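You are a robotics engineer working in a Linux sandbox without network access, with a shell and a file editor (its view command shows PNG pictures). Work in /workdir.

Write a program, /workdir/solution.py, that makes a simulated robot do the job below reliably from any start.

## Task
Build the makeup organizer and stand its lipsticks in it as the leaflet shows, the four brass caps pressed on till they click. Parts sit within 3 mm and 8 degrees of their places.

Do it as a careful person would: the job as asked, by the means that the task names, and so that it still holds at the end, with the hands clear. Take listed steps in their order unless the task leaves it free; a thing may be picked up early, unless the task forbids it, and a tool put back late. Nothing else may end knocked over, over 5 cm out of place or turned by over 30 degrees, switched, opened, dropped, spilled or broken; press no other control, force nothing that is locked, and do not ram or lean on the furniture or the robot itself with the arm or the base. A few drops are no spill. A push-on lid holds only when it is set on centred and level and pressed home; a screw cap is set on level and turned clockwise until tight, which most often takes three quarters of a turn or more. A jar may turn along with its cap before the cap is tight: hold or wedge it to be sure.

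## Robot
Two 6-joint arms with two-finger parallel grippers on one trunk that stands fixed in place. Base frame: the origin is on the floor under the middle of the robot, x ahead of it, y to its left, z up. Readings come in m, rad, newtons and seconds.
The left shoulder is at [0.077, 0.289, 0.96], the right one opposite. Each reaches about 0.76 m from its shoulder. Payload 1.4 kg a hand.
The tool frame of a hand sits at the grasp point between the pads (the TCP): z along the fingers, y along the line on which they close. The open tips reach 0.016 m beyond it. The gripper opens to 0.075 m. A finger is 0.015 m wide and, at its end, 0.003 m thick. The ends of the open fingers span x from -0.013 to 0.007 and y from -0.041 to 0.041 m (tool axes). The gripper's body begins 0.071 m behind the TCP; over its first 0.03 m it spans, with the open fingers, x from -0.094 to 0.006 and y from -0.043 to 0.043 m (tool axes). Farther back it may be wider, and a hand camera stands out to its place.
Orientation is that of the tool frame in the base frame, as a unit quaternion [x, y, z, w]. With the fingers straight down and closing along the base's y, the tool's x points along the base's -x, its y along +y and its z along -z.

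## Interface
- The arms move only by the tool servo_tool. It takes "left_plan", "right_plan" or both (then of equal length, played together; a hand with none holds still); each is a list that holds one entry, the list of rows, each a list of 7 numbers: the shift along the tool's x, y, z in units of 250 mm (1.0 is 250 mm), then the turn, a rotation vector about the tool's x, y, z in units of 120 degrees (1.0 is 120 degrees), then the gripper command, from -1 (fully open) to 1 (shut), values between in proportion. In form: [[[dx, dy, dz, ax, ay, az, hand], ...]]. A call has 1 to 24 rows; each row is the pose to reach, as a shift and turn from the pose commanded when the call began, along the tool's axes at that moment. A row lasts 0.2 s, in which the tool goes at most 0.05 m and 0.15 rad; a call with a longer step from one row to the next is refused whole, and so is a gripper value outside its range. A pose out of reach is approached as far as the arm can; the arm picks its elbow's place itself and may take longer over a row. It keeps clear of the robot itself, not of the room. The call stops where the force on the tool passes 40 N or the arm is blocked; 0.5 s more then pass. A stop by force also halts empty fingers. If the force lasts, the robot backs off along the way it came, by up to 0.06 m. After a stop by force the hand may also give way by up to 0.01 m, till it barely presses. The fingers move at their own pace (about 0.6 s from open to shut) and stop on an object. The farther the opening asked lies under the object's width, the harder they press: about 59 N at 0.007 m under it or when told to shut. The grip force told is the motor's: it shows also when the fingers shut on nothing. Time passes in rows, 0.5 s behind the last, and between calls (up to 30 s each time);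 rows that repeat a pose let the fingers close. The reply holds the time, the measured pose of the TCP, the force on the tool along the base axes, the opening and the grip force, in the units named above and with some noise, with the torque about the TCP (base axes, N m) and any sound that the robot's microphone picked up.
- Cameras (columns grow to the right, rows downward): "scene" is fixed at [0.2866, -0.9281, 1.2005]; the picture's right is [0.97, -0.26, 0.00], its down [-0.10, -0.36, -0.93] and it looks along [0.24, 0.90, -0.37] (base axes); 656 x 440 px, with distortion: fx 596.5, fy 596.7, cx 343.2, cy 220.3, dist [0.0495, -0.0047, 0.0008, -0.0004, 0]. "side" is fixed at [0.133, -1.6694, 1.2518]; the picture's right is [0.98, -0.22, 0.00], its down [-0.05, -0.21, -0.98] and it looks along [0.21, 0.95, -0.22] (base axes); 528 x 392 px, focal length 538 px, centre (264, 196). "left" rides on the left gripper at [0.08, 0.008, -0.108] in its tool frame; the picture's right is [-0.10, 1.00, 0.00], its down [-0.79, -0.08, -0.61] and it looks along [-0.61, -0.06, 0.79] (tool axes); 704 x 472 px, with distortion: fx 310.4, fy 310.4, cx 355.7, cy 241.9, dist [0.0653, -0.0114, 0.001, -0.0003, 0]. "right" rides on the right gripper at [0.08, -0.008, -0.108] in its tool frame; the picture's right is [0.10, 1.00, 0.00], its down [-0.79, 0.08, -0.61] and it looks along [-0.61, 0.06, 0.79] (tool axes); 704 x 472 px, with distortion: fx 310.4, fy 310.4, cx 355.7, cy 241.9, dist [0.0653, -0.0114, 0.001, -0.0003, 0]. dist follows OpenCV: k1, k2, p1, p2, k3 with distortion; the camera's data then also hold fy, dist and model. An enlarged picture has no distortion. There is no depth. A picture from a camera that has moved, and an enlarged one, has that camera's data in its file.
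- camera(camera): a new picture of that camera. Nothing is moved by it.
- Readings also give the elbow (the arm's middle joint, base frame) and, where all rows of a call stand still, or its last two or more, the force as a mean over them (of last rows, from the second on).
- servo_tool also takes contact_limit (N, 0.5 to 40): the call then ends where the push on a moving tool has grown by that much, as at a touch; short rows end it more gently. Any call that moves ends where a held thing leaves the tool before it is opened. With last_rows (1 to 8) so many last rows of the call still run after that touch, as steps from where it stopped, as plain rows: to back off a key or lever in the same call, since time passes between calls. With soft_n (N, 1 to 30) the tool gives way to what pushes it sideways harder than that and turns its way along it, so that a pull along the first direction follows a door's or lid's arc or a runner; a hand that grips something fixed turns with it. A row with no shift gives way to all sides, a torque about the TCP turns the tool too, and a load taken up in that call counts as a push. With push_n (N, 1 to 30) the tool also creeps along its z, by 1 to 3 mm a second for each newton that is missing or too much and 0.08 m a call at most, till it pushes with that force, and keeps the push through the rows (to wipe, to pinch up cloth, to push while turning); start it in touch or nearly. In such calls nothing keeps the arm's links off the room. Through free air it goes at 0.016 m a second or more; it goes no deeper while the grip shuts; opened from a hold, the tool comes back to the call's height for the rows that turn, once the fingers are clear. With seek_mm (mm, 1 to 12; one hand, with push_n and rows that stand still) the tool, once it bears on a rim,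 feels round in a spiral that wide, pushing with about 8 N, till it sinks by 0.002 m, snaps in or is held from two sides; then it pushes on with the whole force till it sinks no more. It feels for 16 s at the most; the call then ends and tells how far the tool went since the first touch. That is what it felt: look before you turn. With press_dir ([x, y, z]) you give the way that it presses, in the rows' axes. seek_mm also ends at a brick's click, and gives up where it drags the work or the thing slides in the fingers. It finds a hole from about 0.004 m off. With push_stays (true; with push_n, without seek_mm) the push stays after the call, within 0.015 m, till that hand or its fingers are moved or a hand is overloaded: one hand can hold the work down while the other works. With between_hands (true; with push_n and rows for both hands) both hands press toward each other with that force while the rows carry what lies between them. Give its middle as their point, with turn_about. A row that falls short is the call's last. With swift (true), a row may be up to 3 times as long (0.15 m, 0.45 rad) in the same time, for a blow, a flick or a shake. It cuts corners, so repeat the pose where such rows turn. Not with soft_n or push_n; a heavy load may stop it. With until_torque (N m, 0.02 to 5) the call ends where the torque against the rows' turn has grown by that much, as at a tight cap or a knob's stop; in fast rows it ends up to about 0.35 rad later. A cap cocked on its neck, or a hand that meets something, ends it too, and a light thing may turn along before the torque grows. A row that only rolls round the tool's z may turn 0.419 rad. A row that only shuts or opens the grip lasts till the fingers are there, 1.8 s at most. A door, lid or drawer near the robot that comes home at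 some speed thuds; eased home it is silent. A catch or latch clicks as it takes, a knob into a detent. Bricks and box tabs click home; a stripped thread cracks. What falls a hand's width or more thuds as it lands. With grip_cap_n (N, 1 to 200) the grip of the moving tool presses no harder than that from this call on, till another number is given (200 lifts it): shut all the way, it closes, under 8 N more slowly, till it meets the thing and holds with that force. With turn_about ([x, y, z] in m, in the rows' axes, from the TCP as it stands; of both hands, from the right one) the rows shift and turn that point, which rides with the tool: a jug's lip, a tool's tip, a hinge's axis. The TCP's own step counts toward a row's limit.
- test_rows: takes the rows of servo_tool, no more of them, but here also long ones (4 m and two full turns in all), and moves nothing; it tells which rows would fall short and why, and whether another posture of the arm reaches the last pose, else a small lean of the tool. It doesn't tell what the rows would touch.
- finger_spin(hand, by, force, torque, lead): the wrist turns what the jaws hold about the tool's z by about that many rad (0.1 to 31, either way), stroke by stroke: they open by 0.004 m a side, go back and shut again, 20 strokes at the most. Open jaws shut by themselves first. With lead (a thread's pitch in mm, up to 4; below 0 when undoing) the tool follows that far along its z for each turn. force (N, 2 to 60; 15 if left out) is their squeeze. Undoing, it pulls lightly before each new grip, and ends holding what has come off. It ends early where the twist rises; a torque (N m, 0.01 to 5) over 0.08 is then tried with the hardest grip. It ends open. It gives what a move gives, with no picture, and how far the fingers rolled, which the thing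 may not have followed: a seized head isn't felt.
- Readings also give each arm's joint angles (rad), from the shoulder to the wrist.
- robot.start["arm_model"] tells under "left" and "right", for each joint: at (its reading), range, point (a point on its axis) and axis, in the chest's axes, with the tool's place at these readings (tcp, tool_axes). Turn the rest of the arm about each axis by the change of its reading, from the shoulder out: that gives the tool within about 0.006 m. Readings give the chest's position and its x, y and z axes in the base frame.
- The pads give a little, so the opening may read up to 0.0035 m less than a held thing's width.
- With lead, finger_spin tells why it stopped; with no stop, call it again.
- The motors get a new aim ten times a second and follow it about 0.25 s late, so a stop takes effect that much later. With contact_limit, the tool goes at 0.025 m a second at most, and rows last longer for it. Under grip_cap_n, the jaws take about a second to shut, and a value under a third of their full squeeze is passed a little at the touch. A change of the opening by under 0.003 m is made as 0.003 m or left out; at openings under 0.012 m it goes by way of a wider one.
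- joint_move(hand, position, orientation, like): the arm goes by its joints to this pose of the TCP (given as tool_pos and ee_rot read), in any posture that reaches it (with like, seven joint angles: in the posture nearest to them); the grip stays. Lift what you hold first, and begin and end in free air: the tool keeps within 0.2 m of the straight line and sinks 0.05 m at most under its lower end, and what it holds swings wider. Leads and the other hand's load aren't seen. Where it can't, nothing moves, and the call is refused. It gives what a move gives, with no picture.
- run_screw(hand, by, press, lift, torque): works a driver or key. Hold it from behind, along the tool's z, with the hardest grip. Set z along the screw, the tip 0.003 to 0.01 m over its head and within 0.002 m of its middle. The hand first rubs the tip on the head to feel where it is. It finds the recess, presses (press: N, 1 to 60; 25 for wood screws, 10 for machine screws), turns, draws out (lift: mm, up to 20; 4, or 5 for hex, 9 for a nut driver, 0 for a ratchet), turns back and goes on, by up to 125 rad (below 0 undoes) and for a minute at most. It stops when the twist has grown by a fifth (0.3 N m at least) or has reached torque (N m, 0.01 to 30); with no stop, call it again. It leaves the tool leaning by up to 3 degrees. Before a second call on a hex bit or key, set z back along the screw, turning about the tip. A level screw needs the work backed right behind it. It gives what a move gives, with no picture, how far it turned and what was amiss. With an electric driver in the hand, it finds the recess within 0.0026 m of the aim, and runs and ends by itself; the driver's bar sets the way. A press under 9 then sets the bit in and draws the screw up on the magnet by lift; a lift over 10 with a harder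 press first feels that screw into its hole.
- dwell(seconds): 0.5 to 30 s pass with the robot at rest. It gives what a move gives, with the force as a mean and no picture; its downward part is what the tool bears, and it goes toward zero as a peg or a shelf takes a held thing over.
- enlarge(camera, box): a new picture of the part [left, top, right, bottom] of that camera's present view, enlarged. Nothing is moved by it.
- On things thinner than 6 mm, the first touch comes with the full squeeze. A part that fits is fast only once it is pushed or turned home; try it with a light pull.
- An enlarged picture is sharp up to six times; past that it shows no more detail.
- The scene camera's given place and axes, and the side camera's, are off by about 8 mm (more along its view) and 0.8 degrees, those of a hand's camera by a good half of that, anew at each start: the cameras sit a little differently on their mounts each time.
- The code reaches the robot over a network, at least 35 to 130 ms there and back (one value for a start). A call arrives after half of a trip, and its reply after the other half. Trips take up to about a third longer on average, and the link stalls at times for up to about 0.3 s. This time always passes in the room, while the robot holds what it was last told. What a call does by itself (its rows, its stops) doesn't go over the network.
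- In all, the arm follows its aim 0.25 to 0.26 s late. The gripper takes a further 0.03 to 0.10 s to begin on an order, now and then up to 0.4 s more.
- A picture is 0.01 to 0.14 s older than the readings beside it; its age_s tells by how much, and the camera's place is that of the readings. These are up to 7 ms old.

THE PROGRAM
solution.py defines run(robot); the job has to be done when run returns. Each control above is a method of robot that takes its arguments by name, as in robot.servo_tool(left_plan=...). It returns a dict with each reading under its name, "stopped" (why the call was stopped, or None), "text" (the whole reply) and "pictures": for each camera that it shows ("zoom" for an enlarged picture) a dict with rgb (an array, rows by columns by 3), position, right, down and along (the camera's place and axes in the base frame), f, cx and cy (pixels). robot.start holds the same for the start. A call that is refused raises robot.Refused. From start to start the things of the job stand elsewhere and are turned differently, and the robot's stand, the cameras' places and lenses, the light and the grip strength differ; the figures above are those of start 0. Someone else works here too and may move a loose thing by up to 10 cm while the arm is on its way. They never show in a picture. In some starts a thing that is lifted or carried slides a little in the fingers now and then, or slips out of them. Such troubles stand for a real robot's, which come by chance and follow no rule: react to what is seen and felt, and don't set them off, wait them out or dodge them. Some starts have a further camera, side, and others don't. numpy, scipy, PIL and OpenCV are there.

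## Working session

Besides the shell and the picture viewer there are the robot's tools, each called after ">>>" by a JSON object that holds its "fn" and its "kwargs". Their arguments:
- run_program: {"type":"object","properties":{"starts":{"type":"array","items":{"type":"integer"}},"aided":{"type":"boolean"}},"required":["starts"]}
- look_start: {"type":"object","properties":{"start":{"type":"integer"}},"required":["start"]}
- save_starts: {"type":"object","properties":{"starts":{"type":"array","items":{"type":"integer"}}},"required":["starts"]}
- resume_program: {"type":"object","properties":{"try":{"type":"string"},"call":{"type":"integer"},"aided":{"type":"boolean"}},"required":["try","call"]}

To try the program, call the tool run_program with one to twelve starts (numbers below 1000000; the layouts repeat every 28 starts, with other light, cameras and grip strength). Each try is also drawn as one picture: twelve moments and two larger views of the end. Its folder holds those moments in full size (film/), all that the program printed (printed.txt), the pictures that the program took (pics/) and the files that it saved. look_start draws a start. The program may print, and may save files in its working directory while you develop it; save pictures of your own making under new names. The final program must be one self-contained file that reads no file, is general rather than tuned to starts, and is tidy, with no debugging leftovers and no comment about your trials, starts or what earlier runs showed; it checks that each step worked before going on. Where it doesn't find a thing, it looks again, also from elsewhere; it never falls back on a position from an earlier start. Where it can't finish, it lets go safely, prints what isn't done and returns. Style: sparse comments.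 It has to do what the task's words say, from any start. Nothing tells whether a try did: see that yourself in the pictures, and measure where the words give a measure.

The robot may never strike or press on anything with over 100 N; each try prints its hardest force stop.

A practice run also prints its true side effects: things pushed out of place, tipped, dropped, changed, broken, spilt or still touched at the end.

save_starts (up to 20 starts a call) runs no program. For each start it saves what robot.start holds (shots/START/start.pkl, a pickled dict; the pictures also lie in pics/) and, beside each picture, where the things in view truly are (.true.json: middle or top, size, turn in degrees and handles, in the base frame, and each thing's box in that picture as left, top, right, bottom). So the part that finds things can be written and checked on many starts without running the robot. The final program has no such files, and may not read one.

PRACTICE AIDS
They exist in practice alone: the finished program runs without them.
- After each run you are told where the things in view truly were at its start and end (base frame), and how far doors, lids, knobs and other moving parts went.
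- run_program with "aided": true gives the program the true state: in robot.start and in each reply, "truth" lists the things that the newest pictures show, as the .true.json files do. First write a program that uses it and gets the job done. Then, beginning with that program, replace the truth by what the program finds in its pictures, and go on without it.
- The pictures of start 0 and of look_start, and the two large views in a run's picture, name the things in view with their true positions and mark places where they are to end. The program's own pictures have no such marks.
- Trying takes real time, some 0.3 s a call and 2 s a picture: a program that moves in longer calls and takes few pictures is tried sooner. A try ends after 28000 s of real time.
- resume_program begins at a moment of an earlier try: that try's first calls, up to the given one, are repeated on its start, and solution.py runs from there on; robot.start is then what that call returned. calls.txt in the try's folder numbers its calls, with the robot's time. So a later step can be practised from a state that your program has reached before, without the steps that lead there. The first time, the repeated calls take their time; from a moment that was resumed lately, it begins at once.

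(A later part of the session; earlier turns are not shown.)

View /tmp/m.png

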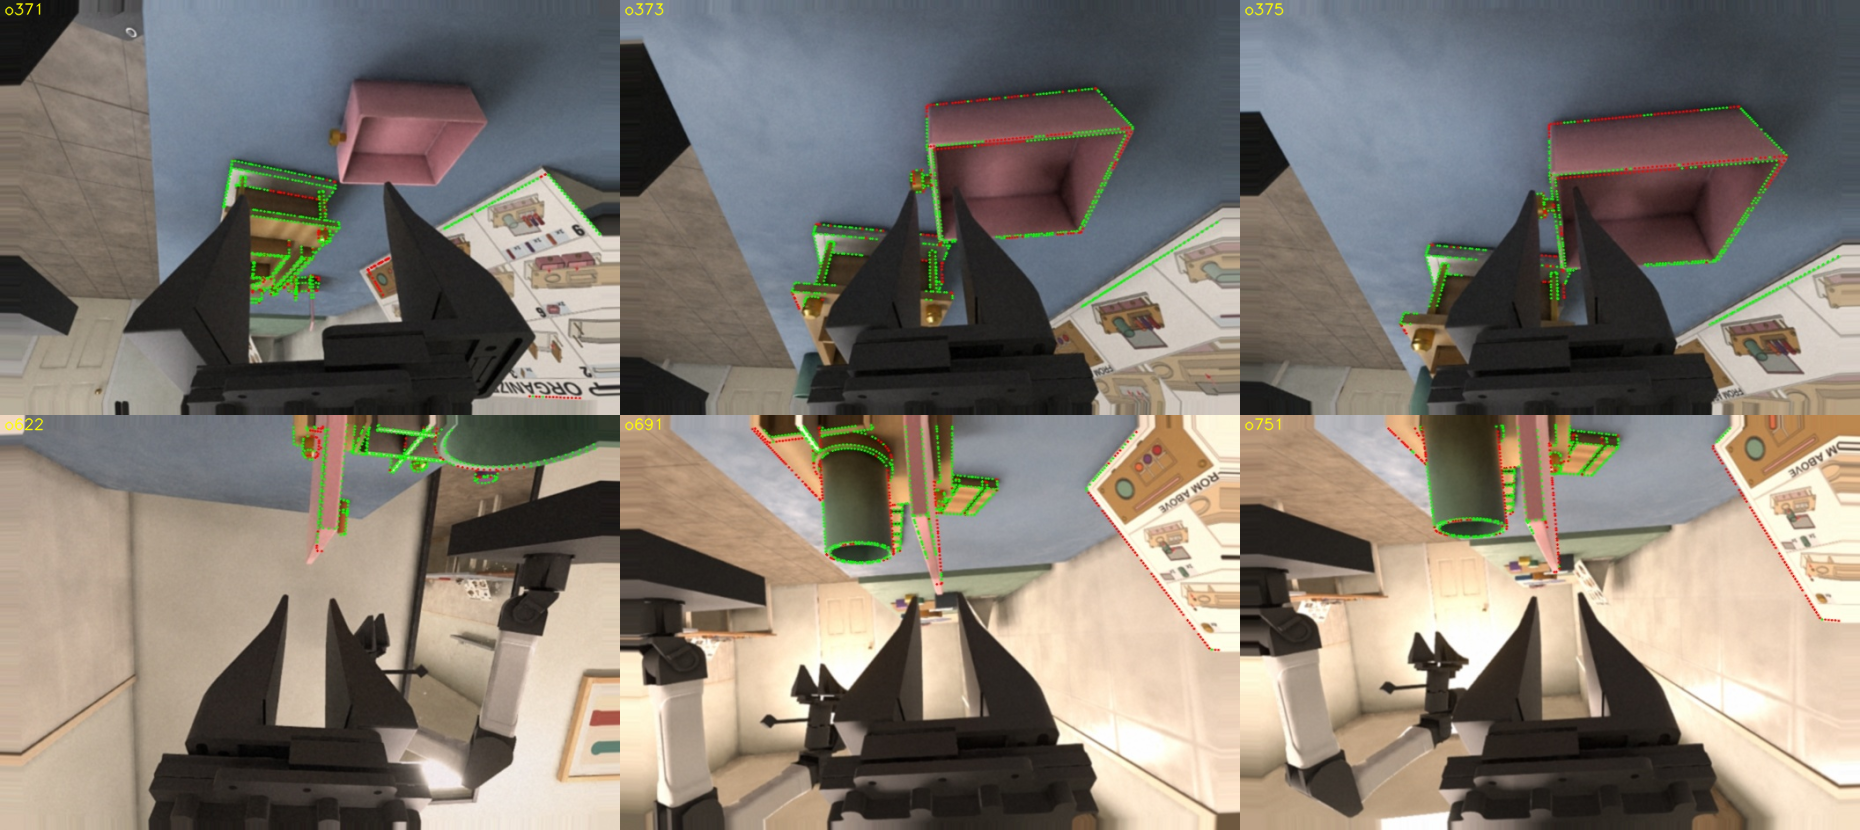

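```bash
cd /workdir; wc dev/src/*.py; ls runs | tail -5; cat dev/src/g_work.py
```

```text
   109    412   2794 dev/src/a_geometry.py
   235   2119  13815 dev/src/b_shapes.py
   296   1966  15420 dev/src/c_vision.py
   256   1774  14137 dev/src/d_arm.py
   308   2045  17763 dev/src/e_scene.py
   623   5596  41983 dev/src/f_plan.py
   117    819   6068 dev/src/fz_fit.py
   623   3533  31578 dev/src/g_work.py
  2567  18264 143558 total
033_start158
033_start159
033_start160
033_start161
033_start163


# ---------------------------------------------------------------- the work

SURVEY = [(.33, .14, .98, -10, 0), (.5, .14, .98, -15, 18), (.5, .46, .98, 15, 18), (.33, .46, .98, 10, 0)]
SECOND_LOOKS = [(.58, .3, .99, 0, 35), (.52, .02, 1., -35, 33), (.5, .56, .98, 35, 25), (.42, .3, .94, 0, 5),
                (.38, .02, .96, -45, 10), (.6, .16, 1.02, -5, 42), (.3, .6, .97, 45, 5), (.27, .3, .95, 0, 0)]
HOMES = [(.06 + .29 * np.cos(a * DEG), .3 + .29 * np.sin(a * DEG), 1.01, a, 12) for a in (40, 60, 80, 100)]
STIRRED = {WALL: (0, 0, 0, 0, 1, 0), SHORT: (0, 0, 0, 0, 0, 2), **dict.fromkeys(LIPSTICKS, (1, 1, 0, 0, 0, 0))}
IN_HAND, PLATE_IN_HAND = np.array([[1, .15, 1, .5, 2, .5], [.7, .1, .7, .15, 1.2, .15]])
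NUDGES = 20
DRAWER_PLAY = (.5, 8, .1, .1, .1, .6)
FRONT, ABOVE = np.array([[0, -.6, .8], [0, -.2, .98]])


def station(arm, x, y, z, yaw, tilt):
    return tool_pose([x, y * arm.side, z], yaw * arm.side, tilt)


class Builder(Planner):
    def __init__(self, robot):
        super().__init__(robot)
        self.clicked, self.drags = set(), Counter()
        self.move, self.tries, self.sought = None, Counter(), set()
        self.inspected, self.given_up, self.doubted = False, set(), None
        self.homes = [self.choose_home(arm) for arm in self.arms]

    def choose_home(self, arm):
        """The resting pose in which the arm hides least of the table from the scene camera."""
        X = np.stack(np.meshgrid(np.linspace(.38, .6, 8), np.linspace(-.25, .3, 16), TABLE + .08), -1).reshape(-1, 3)
        homes, eye = [station(arm, *home) for home in HOMES], self.fixed[0].pose()[:3, 3]
        return min(homes, key=lambda T: hidden(eye, X, [(None, *s, .01) for s in hand(T, OPEN)], arm.balls(arm.solve(T)[0])).sum())

    def go(self, arm, T):
        q, room = arm.solve(T)
        if room < -.09:
            raise Trouble(f'out of the {arm.name} arm\'s reach')
        if arm.lost:
            arm.take_command()
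        arm.glide(self.route(arm, q.clip(LOW + .02, HIGH - .02)), .7 if arm.held else 1)

    def retire(self, *arms):
        for arm in arms:
            home = self.homes[self.arms.index(arm)]
            if not arm.held and np.linalg.norm(arm.tool.pose()[:3, 3] - home[:3, 3]) > .05:
                self.go(arm, home)

    def other(self, arm):
        return self.arms[arm is self.arms[0]]

    def missing(self):
        return [b for b in self.bodies if b.parent is None and (not b.known or b.credit < 2) and b is not self.leaflet]

    def search(self, stations, enough=True):
        """Looks over the table from one place after another, till each thing has been seen twice."""
        for arm in self.arms:
            for place in stations:
                if enough and not self.missing():
                    return
                self.retire(self.other(arm))
                arm.opening = OPEN * (arm.aligned < 2)
                try:
                    self.go(arm, station(arm, *place))
                except Trouble as trouble:
                    log('   ', trouble)
                    continue
                self.scan(arm.camera)

    def survey(self):
        self.search(SURVEY, False)
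        self.retire(*self.arms)
        self.scan(self.fixed[0])
        for camera in self.fixed[1:]:
            self.look(camera)
        self.find_leaflet()
        for k in range(0, len(SECOND_LOOKS), 2):
            log('missing', [(b.name, b.known) for b in self.missing()])
            self.search(SECOND_LOOKS[k:k + 2])
            for body in self.missing():
                if k and body.shape is CAP:
                    body.known = False
        self.rack_home = self.racks[1].pose()

    def confirm(self, arm, body):
        """Makes sure that the body is in its place. One that is hidden passes if its rack shows, or after a search."""
        for _ in range(2):
            view, seen = self.look(arm.camera)
            if body in seen:
                return
        if not body.known or self.gone(view, body) or body.parent not in seen and body is not self.doubted:
            self.doubted = body
            raise Trouble(f'the {body.name} is not where it was')
        log('   blind', body.name)

    def follow(self, arm, body, points=None):
        """Checks that the part is still held, and sees how it lies in the fingers. Gives the view, if it shows that."""
        if not self.move.holding():
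            raise Trouble(f'the {body.name} has slipped out')
        view, seen = self.look(arm.camera, points)
        if body in seen:
            return view
        if points is not None:
            return self.follow(arm, body)

    def approach(self, arm, body, T, opening, rise):
        """Brings the open fingers to the pose T on the body."""
        self.retire(self.other(arm))
        arm.opening, planned = opening, body.pose() @ T
        self.go(arm, lifted(body.pose() @ T, rise))
        for _ in range(2):
            self.confirm(arm, body)
            change = twist(inv(planned) @ body.pose() @ T)
            if np.linalg.norm(change[:3]) > .012 or np.linalg.norm(change[3:]) > 7 * DEG and len(body.shape.boxes):
                raise Trouble(f'the {body.name} has moved')
            arm.line(lifted(body.pose() @ T, rise - .025), strict=False)
        arm.settle(lifted(body.pose() @ T, rise - .025), PAD, 2.5 * MM)
        arm.line(body.pose() @ T, pace=.2)
        return arm.settle(body.pose() @ T, PAD, 1.5 * MM)

    def pinch(self, move):
        arm, body, grips, rack, self.move = move.arm, move.body, move.grips, self.racks[1], move
        miss = self.approach(arm, body, move.T, move.opening, grips.rise[move.row])
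        self.seen, self.doubted, reply = [], None, arm.grip(0, grips.squeeze)
        log('took', body.name, 'miss %.1f gap %.1f' % (miss / MM, arm.gap / MM), reply[arm.name + '_grasp_force'])
        if body.parent is rack:
            held, skewed = body.pose() @ move.T @ inv(move.G), abs(heading(move.T @ inv(move.G))) / DEG
            rack.shift(inv(rack.pose()) @ level(held) @ inv(level(body.pose())) @ rack.pose())
            body.shift(inv(body.pose()) @ held)
            rack.blur(ON_TABLE * (1 + skewed / 6))
            body.blur([skewed / 8, 0, 0, 0, 0, 0])
        if not move.holding():
            arm.grip(move.opening)
            raise Trouble(f'the fingers missed the {body.name}')

    def take(self, move):
        arm, body, G = move.arm, move.body, move.G_put
        self.pinch(move)
        self.done.discard(body)
        body.shift(move.G @ inv(G))
        if body.parent in self.racks:
            move.origin = Seat(body.parent, level(body.local), 9.3, (8, 8, .5, 8, 8, 3), clear=24)
        else:
            move.origin = self.seats[body] if body.parent else Seat(None, body.local.copy(), clear=24)
        body.attach(arm.tool)
        slip = PLATE_IN_HAND if body.shape in PLATES else IN_HAND
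        body.blur([.7, 3, .7, 3, slip[4] * .8, 3], G)
        fixed = [1, 3, 5] if len(body.shape.boxes) else [1, 3]
        H = adjoint(inv(G)) @ body.relative(arm.tool)[1]
        self.belief.observe(H[fixed], -twist(body.local @ G)[fixed], ((slip + .4) * np.repeat([MM, DEG], 3))[fixed])
        arm.held, arm.weight, body.play = body, move.grips.weight, (6 * slip, G)
        log('   in hand', twist(body.local @ G) / np.repeat([MM, DEG], 3))
        up = body.pose()[:3, 2] * max(.03, move.origin.mouth + .012) if move.origin.parent else EZ * .03
        arm.line(pose(up) @ arm.tool.pose(), pace=.2, strict=False)
        body.blur(slip, G)
        self.follow(arm, body)
        log('   in hand', twist(body.local @ G) / np.repeat([MM, DEG], 3))

    def offset(self, body, seat):
        """Shift and turn of the body from its seat, in the seat's axes."""
        T = inv(seat.pose()) @ body.pose()
        return twist(inv(seat.axes) @ (T if len(body.shape.boxes) else T @ spin(-heading(T))) @ seat.axes)

    def cross_check(self, camera, body, points, first):
        """Refines the body's pose with a picture from another side; True if that agrees with the first view."""
        saved = self.belief.save()
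        view, seen = self.look(camera, points)
        if body in seen or self.refit(view, body, .36) and (not first or Fit(first, [body], self.blockers).run(.42)):
            log('   cross', camera.name, body in seen)
            return True
        self.belief.restore(saved)
        return False

    def second_view(self, body, points, first=None):
        """Cross-checks with the fixed cameras to which the points show."""
        def shown(camera):
            others, balls = self.blockers()
            inside = (abs(camera.plain.project(apply(inv(camera.pose()), points)) / camera.plain.c - 1) < .9).all(1)
            return (inside > hidden(camera.pose()[:3, 3], points, [o for o in others if o[0] is not body], balls)).mean()

        cameras = sorted(self.fixed, key=lambda c: -shown(c) - .2 * (c is self.fixed[0]))
        return any(self.cross_check(camera, body, points, first) for camera in cameras if shown(camera) > .2)

    def helper_view(self, arm, body, points, first):
        """Cross-checks with the other hand's camera, from the side of the fingers."""
        helper, sides = self.other(arm), unit(np.outer([1, -1], arm.tool.pose()[:3, 1]) + .8 * EZ)
        for _, T in itertools.islice(self.viewpoints(body, body.pose()[:3, 3] + EZ * 3 * MM, sides), 2):
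            if self.visit(helper, T) and self.cross_check(helper.camera, body, points, first):
                break
        self.retire(helper)

    def visit(self, arm, T):
        """Takes the open hand to a viewpoint, if there is a route."""
        self.retire(self.other(arm))
        arm.opening = OPEN
        try:
            self.go(arm, T)
        except Trouble as trouble:
            log('   ', trouble)
            return False
        return True

    def keep_in_sight(self, arm, body):
        """Makes sure that the base or the deck has not gone from its place."""
        for camera in (arm.camera, *self.fixed):
            if {body, body.parent} & set(self.seen):
                return
            view, seen = self.look(camera)
            if not {body, body.parent} & set(seen) and self.gone(view, body) and not self.refit(view, self.base, .36):
                raise Trouble(f'the {body.name} is not where it was')

    def line_up(self, fitting):
        """Brings the held part before its seat by sight."""
        arm, body, seat = fitting.arm, fitting.body, fitting.seat
        for k in range(3):
            arm.line(fitting.tool(fitting.aim), pace=.2, strict=False)
            if seat.parent:
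                body.blur(body.play[0] / (3 if fitting.attempt and not k else 15), body.play[1])
                low = body.shape.hull * [1, 1, .5]
                points = np.vstack([apply(body.pose(), low), apply(seat.poses()[-1], low * 1.2)])
                first = self.follow(arm, body, points)
                log('   watch', self.offset(body, seat) / np.repeat([MM, DEG], 3), 'sd', body.spread(seat.parent))
                sure = self.second_view(body, points, first)
                if not k and (fitting.attempt or not sure and body.shape in PLATES):
                    log('   fixed', self.offset(body, seat) / np.repeat([MM, DEG], 3), 'sd', body.spread(seat.parent))
                    self.helper_view(arm, body, points, first)
                log('   scene', self.offset(body, seat) / np.repeat([MM, DEG], 3), 'sd', body.spread(seat.parent))
            if length((fitting.state() - fitting.aim)[:2]) < (2.5 + 2 * k) * MM:
                break
        arm.settle(fitting.tool(fitting.aim), fitting.foot, .8 * MM, 3)

    def insert(self, arm, body, seat):
        for attempt in range(4):
            fitting = Fitting(arm, body, seat, attempt)
            self.line_up(fitting)
            if fitting.run():
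                return
            self.base.blur(ON_TABLE * 1.5)
        raise Trouble(f'the {body.name} did not go in')

    def press(self, arm, cap, seat):
        """Pushes the held cap down its rod, harder and harder, till it clicks."""
        for force in (4, 7, 10, 13, 16, 20, 24):
            if 'snap' in self.sounds or 'click' in self.sounds:
                return self.clicked.add(cap)
            try:
                arm.play([arm.solve(seat.pose() @ inv(cap.local))[0]] * (6 if arm.lost else 3), -EZ * force, cap.local[:3, 3], free=False)
            except Stopped as stop:
                log('   ', stop)
            log('   press', force, self.offset(cap, seat) / np.repeat([MM, DEG], 3), self.sounds)
        raise Trouble('the cap did not click')

    def let_go(self, move):
        """Opens the fingers as far as there is room, and leaves the part to come to rest in its seat."""
        arm, body, seat, grips = move.arm, move.body, move.seat, move.grips
        arm.relax()
        gaps = np.minimum(grips.release[move.row] + np.arange(4) * 3 * MM, OPEN)
        tools = lifted(arm.tool.pose(), np.repeat([0, .01, .02], len(gaps)))
        room = distances(hand(tools, np.tile(gaps, 3)), self.obstacles(None, [body])[:-1], ROOM).reshape(-1, len(gaps)).min(0)
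        arm.held, arm.weight = None, 0.
        body.attach(seat.parent)
        arm.grip(gaps[np.minimum(room, (gaps - grips.width[move.row]) / 2).argmax()])
        miss = twist(inv(seat.poses()[-1]) @ body.pose())
        body.blur([1, 1, 1 + abs(miss[2]) / MM, 2, 2, 2])
        self.belief.observe(body.relative(seat.parent)[1], -miss, seat.play * np.repeat([MM, DEG], 3))
        body.play = (np.array([3, 3, 3, 4, 4, 4]), I4) if seat.parent else LOOSE
        self.base.blur(ON_TABLE * .7)
        for other in self.done:
            other.blur(STIRRED.get(other.shape, 0))
        arm.rise(grips.rise[move.row])

    def carry_out(self, move):
        """Makes the move, or the first of those that clear its way."""
        if move.in_way:
            return self.set_aside(move.in_way, move.body, move.ground())
        self.take(move)
        self.reserved.pop(move.body, None)
        self.put_down(move)

    def put_down(self, move):
        arm, body, seat = move.arm, move.body, move.seat
        self.go(arm, seat.poses()[0] @ inv(body.local))
        body.blur(body.play[0] / 15, body.play[1])
        self.follow(arm, body)
        if seat.parent:
            self.keep_in_sight(arm, seat.parent)
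        self.sounds = ''
        self.tries[body] += 1
        self.insert(arm, body, seat)
        if body.shape is CAP and seat.parent:
            self.press(arm, body, seat)
        self.let_go(move)
        if body not in self.clicked and body not in self.look(arm.camera)[1]:
< truncated lines 308-347 >
...() @ inv(G)) / np.repeat([MM, DEG], 3))
        self.tries[drawer, 'push'] += 1
        left = np.clip(-(inv(way.pose()) @ arm.tool.pose() @ inv(G))[1, 3], 0, out * MM)
        drawer.put(self.base, way.T @ pose(-EY * left), np.multiply(DRAWER_PLAY, [1, .4, 1, 1, 1, 1]))
        drawer.play = DRAWER_PLAY, I4
        self.base.blur(ON_TABLE * 2)
        arm.line(way.pose() @ pose(-EY * (left + .015)) @ G, way.pose() @ pose([0, -left - .02, .045]) @ G, pace=.25, strict=False)
        self.inspect([drawer], KNOB[0], FRONT)
        if drawer not in self.done:
            raise Trouble('the drawer is not shut')
        return True

    def inspect(self, parts, spot, side, looks=1):
        """Looks at a spot on each of the seated parts from about that side of the organizer, and judges them anew."""
        point, sightings = np.mean([apply(b.pose(), spot) for b in parts], 0), Counter()
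        for arm, T in itertools.islice(self.viewpoints(parts[0], point, [self.base.pose()[:3, :3] @ side]), looks + 2):
            if self.visit(arm, T):
                view, seen = self.look(arm.camera)
                sightings.update(seen)
                for part in [b for b in parts if not sightings[b] and b.shape is not DRAWER and self.gone(view, b)]:
                    self.look_for(part)
                    sightings[part] = looks
                if all(sightings[b] >= looks for b in parts if b.shape in (DRAWER, SHORT, *LIPSTICKS)):
                    break
        for part in parts:
            if sightings[part]:
                self.check(part)
            log('   inspected', part.name, sightings[part], part in self.done, self.offset(part, self.seats[part]) / np.repeat([MM, DEG], 3), part.spread(part.parent))

    def inspect_drawers(self):
        drawers = [b for b in self.drawers if b in self.done - self.given_up]
        for drawer in drawers:
            drawer.blur(np.multiply(DRAWER_PLAY, [1, .5, 1, 1, 1, 1]))
        if drawers:
            self.inspect(drawers, KNOB[0], FRONT)

    def make_site(self, urgent=()):
        """One move toward having the base where the arms can work on it; False if none is needed."""
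        bother = 2 + 3 * self.drags[self.base] - 6 * self.tries[frozenset(urgent)] * bool(urgent)
        move, path = self.plan_site(bother, urgent) or (None, self.base.pose()[None])
        self.tries[frozenset(urgent)] += not move
        if not move and len(self.family(self.base)) == 1:
            return False
        in_way = self.shut_in(path[-1]) + list(move.in_way if move else ())
        if in_way:
            ground = [apply(path, BASE.hull).reshape(-1, 3), apply(path[-1], WORKSPACE)]
            self.set_aside(in_way, self.base, ground + (move.ground() if move else []))
        elif move:
            self.drag(self.base, move, path, 4.5 + .8 * sum(GRIPS[b.shape].weight for b in self.family(self.base)[1:]))
            self.inspect_drawers()
        self.sited = not in_way and not move
        return not self.sited

    def shift_rack(self, wanted):
        """One move toward having the mirror's rack where the wanted thing can be taken; False if none helps."""
        rack = self.racks[1]
        near = np.linalg.norm(wanted.pose()[:2, 3] - rack.pose()[:2, 3]) < .25
        if self.mirror.parent is not rack or not near or self.ease(wanted) < 6.5 + self.drags[rack]:
            return False
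        move, path = self.plan_rack(wanted) or (None, None)
        if move and move.in_way:
            swept = apply(path @ inv(rack.pose()) @ self.mirror.pose(), MIRROR.hull * [1, 25, 1])
            self.set_aside(move.in_way, rack, [swept.reshape(-1, 3)] + move.ground())
        elif move:
            self.drag(rack, move, path, 1)
        return bool(move)

    def drag(self, thing, move, path, force):
        """Slides the base or a rack along the path, by itself or by a part that stands in it."""
        arm = move.arm
        self.pinch(move)
        tool, way = inv(thing.pose()) @ arm.tool.pose(), unit(path[-1, :3, 3] - path[-2, :3, 3])
        thing.attach(arm.tool)
        try:
            arm.line(*path[1:] @ tool, pace=.15, strict=False, push=(way - EZ / 3) * force, point=PAD, free=False)
            log('dragged', thing.name, twist(inv(path[-1]) @ thing.pose()) / np.repeat([MM, DEG], 3))
            if move.body is self.mirror:
                T = self.mirror.pose()
                arm.line(level(T) @ AWAY @ inv(T) @ arm.tool.pose(), pace=.2, strict=False, free=False)
                self.mirror.put(thing, level(self.mirror.local) @ AWAY, IN_SLOT)
            arm.relax()
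        finally:
            T = level(thing.pose())
            thing.put(None, lifted(T, path[0, 2, 3] - T[2, 3]), [6, 6, 3, .5, .5, 4])
            for part in self.family(thing)[1:]:
                part.blur(*part.play or [IN_SLOT])
            arm.grip(move.opening)
            arm.rise(move.grips.rise[move.row])
        self.reserved = {}
        self.drags[thing] += 1
        if not set(self.look(arm.camera)[1]) & {thing, self.deck if self.deck.parent is thing else None}:
            self.look_for(thing)
        self.look(self.fixed[0])
        log('now at', thing.pose()[:3, 3], heading(thing.pose()) / DEG)

    def check(self, body):
        """Counts a part as done while it is seen in its seat."""
        seat = self.seats[body]
        d, leeway = self.offset(body, seat), np.clip(.25 * (self.tries[body] - 1) + .5 * (body in self.done), 0, .5)
        aside = length(d[:2]) + abs(d[5]) * LEAD_IN.get(body.shape, [0])[0] / 2 + .3 * MM * (body.shape in LIPSTICKS)
        fits = aside < (2.3 + leeway) * MM and abs(d[2]) < (1.9 + leeway) * MM and abs(d[3:]).max() < (6 + 2 * leeway) * DEG
        if body.shape is DRAWER:
            fits = d[2] < min(.8 + .4 * self.tries[body, 'push'] + leeway, 2.4) * MM
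        if body.known and body.parent is seat.parent and fits and (body.shape is not CAP or body in self.clicked):
            self.reserved = self.reserved if body in self.done else {}
            self.done.add(body)
            body.play = (np.multiply(STIRRED[body.shape], 3), I4) if body.shape in STIRRED else body.play if body.shape is DRAWER else None
        elif body.shape in (*STIRRED, DRAWER) and body not in self.given_up and not (body.shape is WALL and self.deck in self.done):
            self.done.discard(body)

    def nudge_rack(self):
        """Pushes the mirror's empty rack a step back toward where it first stood."""
        rack = self.racks[1]
        nudge = self.plan_nudge()
        self.tries[rack] += 1 if nudge else NUDGES
        if not nudge:
            return
        arm, tools, after = nudge[0], *(inv(rack.pose()) @ T for T in nudge[1:])
        self.approach(arm, rack, tools[1], 0, .04)
        arm.line(*rack.pose() @ tools[2:], pace=.12, free=False, strict=False)
        back = between(*rack.pose() @ tools[[3, 1]], [.3, .4])
        log('nudge', arm.name, twist(after)[[0, 1, 5]] / [MM, MM, DEG])
        before = rack.pose()
        rack.shift(after)
        rack.blur(ON_TABLE * 6)
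        arm.line(back[0], lifted(back[1], .05), pace=.2, strict=False)
        self.look_for(rack)
        log('nudged', twist(inv(before) @ rack.pose())[[0, 1, 5]] / [MM, MM, DEG], self.astray(rack.pose()))

    def pairings(self, todo):
        """Parts and the like parts whose seats they could take, in the order in which to try them."""
        if len(todo) == 1:
            return [(todo[0], todo[0])]
        take = {b: np.array([self.assess(arm, b)[0].min(1) for arm in self.arms]) for b in todo}
        put = {b: np.array([self.assess(arm, b, self.seats[b])[0].min(1) for arm in self.arms]) for b in todo}
        loose = [b for b in todo if b not in self.family(self.base)]
        cost = {(a, b): min((take[a] + put[b]).min(), 30 if a.shape in PLATES else take[a].min() + put[b].min() + 5)
                for a in todo for b in todo if a is b or a.shape is b.shape and a in loose and b in loose}
        if todo[0].shape is WALL and loose:
            # Each wall narrows the way to the next seats, so the hardest goes first.
            seats = min(itertools.permutations(loose), key=lambda seats: sum(cost[pair] for pair in zip(loose, seats)))
            cost.update({pair: -cost[pair] for pair in zip(loose, seats) if cost[pair] < 12})
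        return sorted(cost, key=lambda pair: cost[pair] - 3 * (pair[0] is self.lipsticks[1]))

    def advance(self, todo):
        """One move toward the seats of the parts of a step."""
        if not self.sited and self.deck.parent is None and self.make_site():
            return
        for body in todo:
            if body.shape is DRAWER and body.parent is self.base:
                if not self.push_in(body) and not self.make_site([body]):
                    raise Trouble('no way to push the drawer in')
                return
        pairs = self.pairings(todo)
        if self.shift_rack(pairs[0][0]):
            return
        for body, owner in pairs[:4]:
            self.seats[body], self.seats[owner] = self.seats[owner], self.seats[body]
            try:
                move = self.plan(body)
            except Trouble:
                self.seats[body], self.seats[owner] = self.seats[owner], self.seats[body]
                continue
            return self.carry_out(move)
        if not self.make_site(todo):
            raise Trouble(f'no way to move the {todo[0].name}')

    def look_for(self, body):
        """Looks at the body's last place from several sides, and then all over the table."""
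        gone = not body.known
        for arm, T in itertools.islice(self.viewpoints(body, apply(body.pose(), body.shape.centre * [1, 1, 1.6])), 3):
            if self.visit(arm, T):
                view, seen = self.look(arm.camera)
                gone = not body.known or self.gone(view, body)
                if body in seen or gone and body.parent is None and self.find(view, body):
                    return
        if body.parent and not gone:
            return
        self.lose(body)
        self.search(SURVEY + SECOND_LOOKS)

    def lose(self, body):
        body.attach(None)
        body.play = LOOSE
        self.done.discard(body)
        for b in self.family(body):
            b.known = False

    def unload(self, move):
        """Gets rid of a part that didn't arrive: into its seat after all, back where it was, or down on the spot."""
        arm, body, way = move.arm, move.body, move.seat.poses()
        move.returns += 1
        if np.linalg.norm(body.pose()[:3, 3] - way[-1, :3, 3]) < np.linalg.norm(way[0, :3, 3] - way[-1, :3, 3]):
            arm.line(*way[[len(way) - 3, 0]] @ inv(body.local), pace=.15, strict=False, free=False)
        for camera in (arm.camera, self.fixed[0]):
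            self.scan(camera)
        if move.returns > 4:
            move.seat = Seat(None, lifted(level(body.pose()), TABLE - body.pose()[2, 3]))
            Fitting(arm, body, move.seat, 0).advance(2, MM, -3 * MM)
            return self.let_go(move)
        if move.returns > 1 + (body.shape in PLATES) or not self.base.known:
            move.seat = move.origin
        self.put_down(move)

    def recover(self):
        """Frees the hand after a move that went wrong, and finds out where the part is."""
        move, arm, body = self.move, self.move.arm, self.move.body
        self.failed.append((arm, body, move.row))
        if arm.lost:
            arm.take_command()
        if arm.held and move.holding():
            self.unload(move)
        elif arm.held:
            arm.held, arm.weight = None, 0.
            self.lose(body)
            self.look_for(body)
        elif body not in self.seen:
            self.look_for(body)
        if body in self.seats:
            self.check(body)

    def todo(self):
        return next(filter(None, ([b for b in step if b not in self.done] for step in self.steps)), [])

    def next_move(self):
        """False once nothing is left to do."""
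        lost, todo, rack = {b for b in self.bodies if not b.known and b.parent is None}, self.todo(), self.racks[1]
        self.waiting, self.future, self.ignored = [], [], []
        if self.rack_home is None:
            self.survey()
        elif self.move:
            self.recover()
        elif lost - self.sought or any(not b.known for b in todo + [self.base]):
            self.sought = lost
            self.search(SURVEY + SECOND_LOOKS)
            if any(not b.known for b in self.todo() + [self.base]):
                raise Trouble('a part is not to be found')
        elif todo:
            self.sought, self.inspected = self.sought & lost, False
            self.advance(todo)
        elif rack.known and self.astray(rack.pose()) > .88 and self.tries[rack] < NUDGES:
            self.nudge_rack()
        elif not self.inspected:
            self.inspect_drawers()
            for lipstick in self.lipsticks:
                lipstick.blur(STIRRED[lipstick.shape])
            self.inspect([*self.lipsticks, *self.shorts, self.long, self.cup, self.mirror], EZ * .04, ABOVE, 2)
            self.inspected = True
        else:
            return False
        self.move = None
        return True

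    def work(self):
        """Makes move after move, as long as they lead somewhere."""
        stalled = most = 0
        while stalled < 60:
            try:
                if not self.next_move():
                    return
                checkpoint(self)
                stalled += 1
            except Exception as trouble:
                print('Trouble:', trouble)
                log('TROUBLE', trouble, '' if isinstance(trouble, Trouble) else __import__('traceback').format_exc())
                stalled, self.reserved = stalled + 4, {}
            if len(self.done) > most:
                stalled, most = 0, len(self.done)
            if stalled > 28 and not self.move:
                # A part that stands in its seat, but not well enough, is left so.
                seated = {b for b in self.todo() if b.parent is self.seats[b].parent and b.shape not in (WALL, DECK)}
                if not seated:
                    return
                log('GIVE UP', [b.name for b in seated])
                self.given_up |= seated
                self.done |= seated
                stalled = 0

    def finish(self):
        """Sets down whatever is still held, clears the hands and tells what isn't done."""
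        for arm in self.arms:
            try:
                if arm.held:
                    self.move.returns = 9
                    self.recover()
                self.retire(arm)
            except Exception as trouble:
                print('Trouble:', trouble)
        left = [b.name for b in self.seats if b not in self.done - self.given_up]
        print('Not done: ' + ', '.join(left) if left else 'The organizer is built.')
        if self.rack_home is not None and self.astray(self.racks[1].pose()) > 1:
            print("Not done: the mirror's rack is not back in its place.")
```

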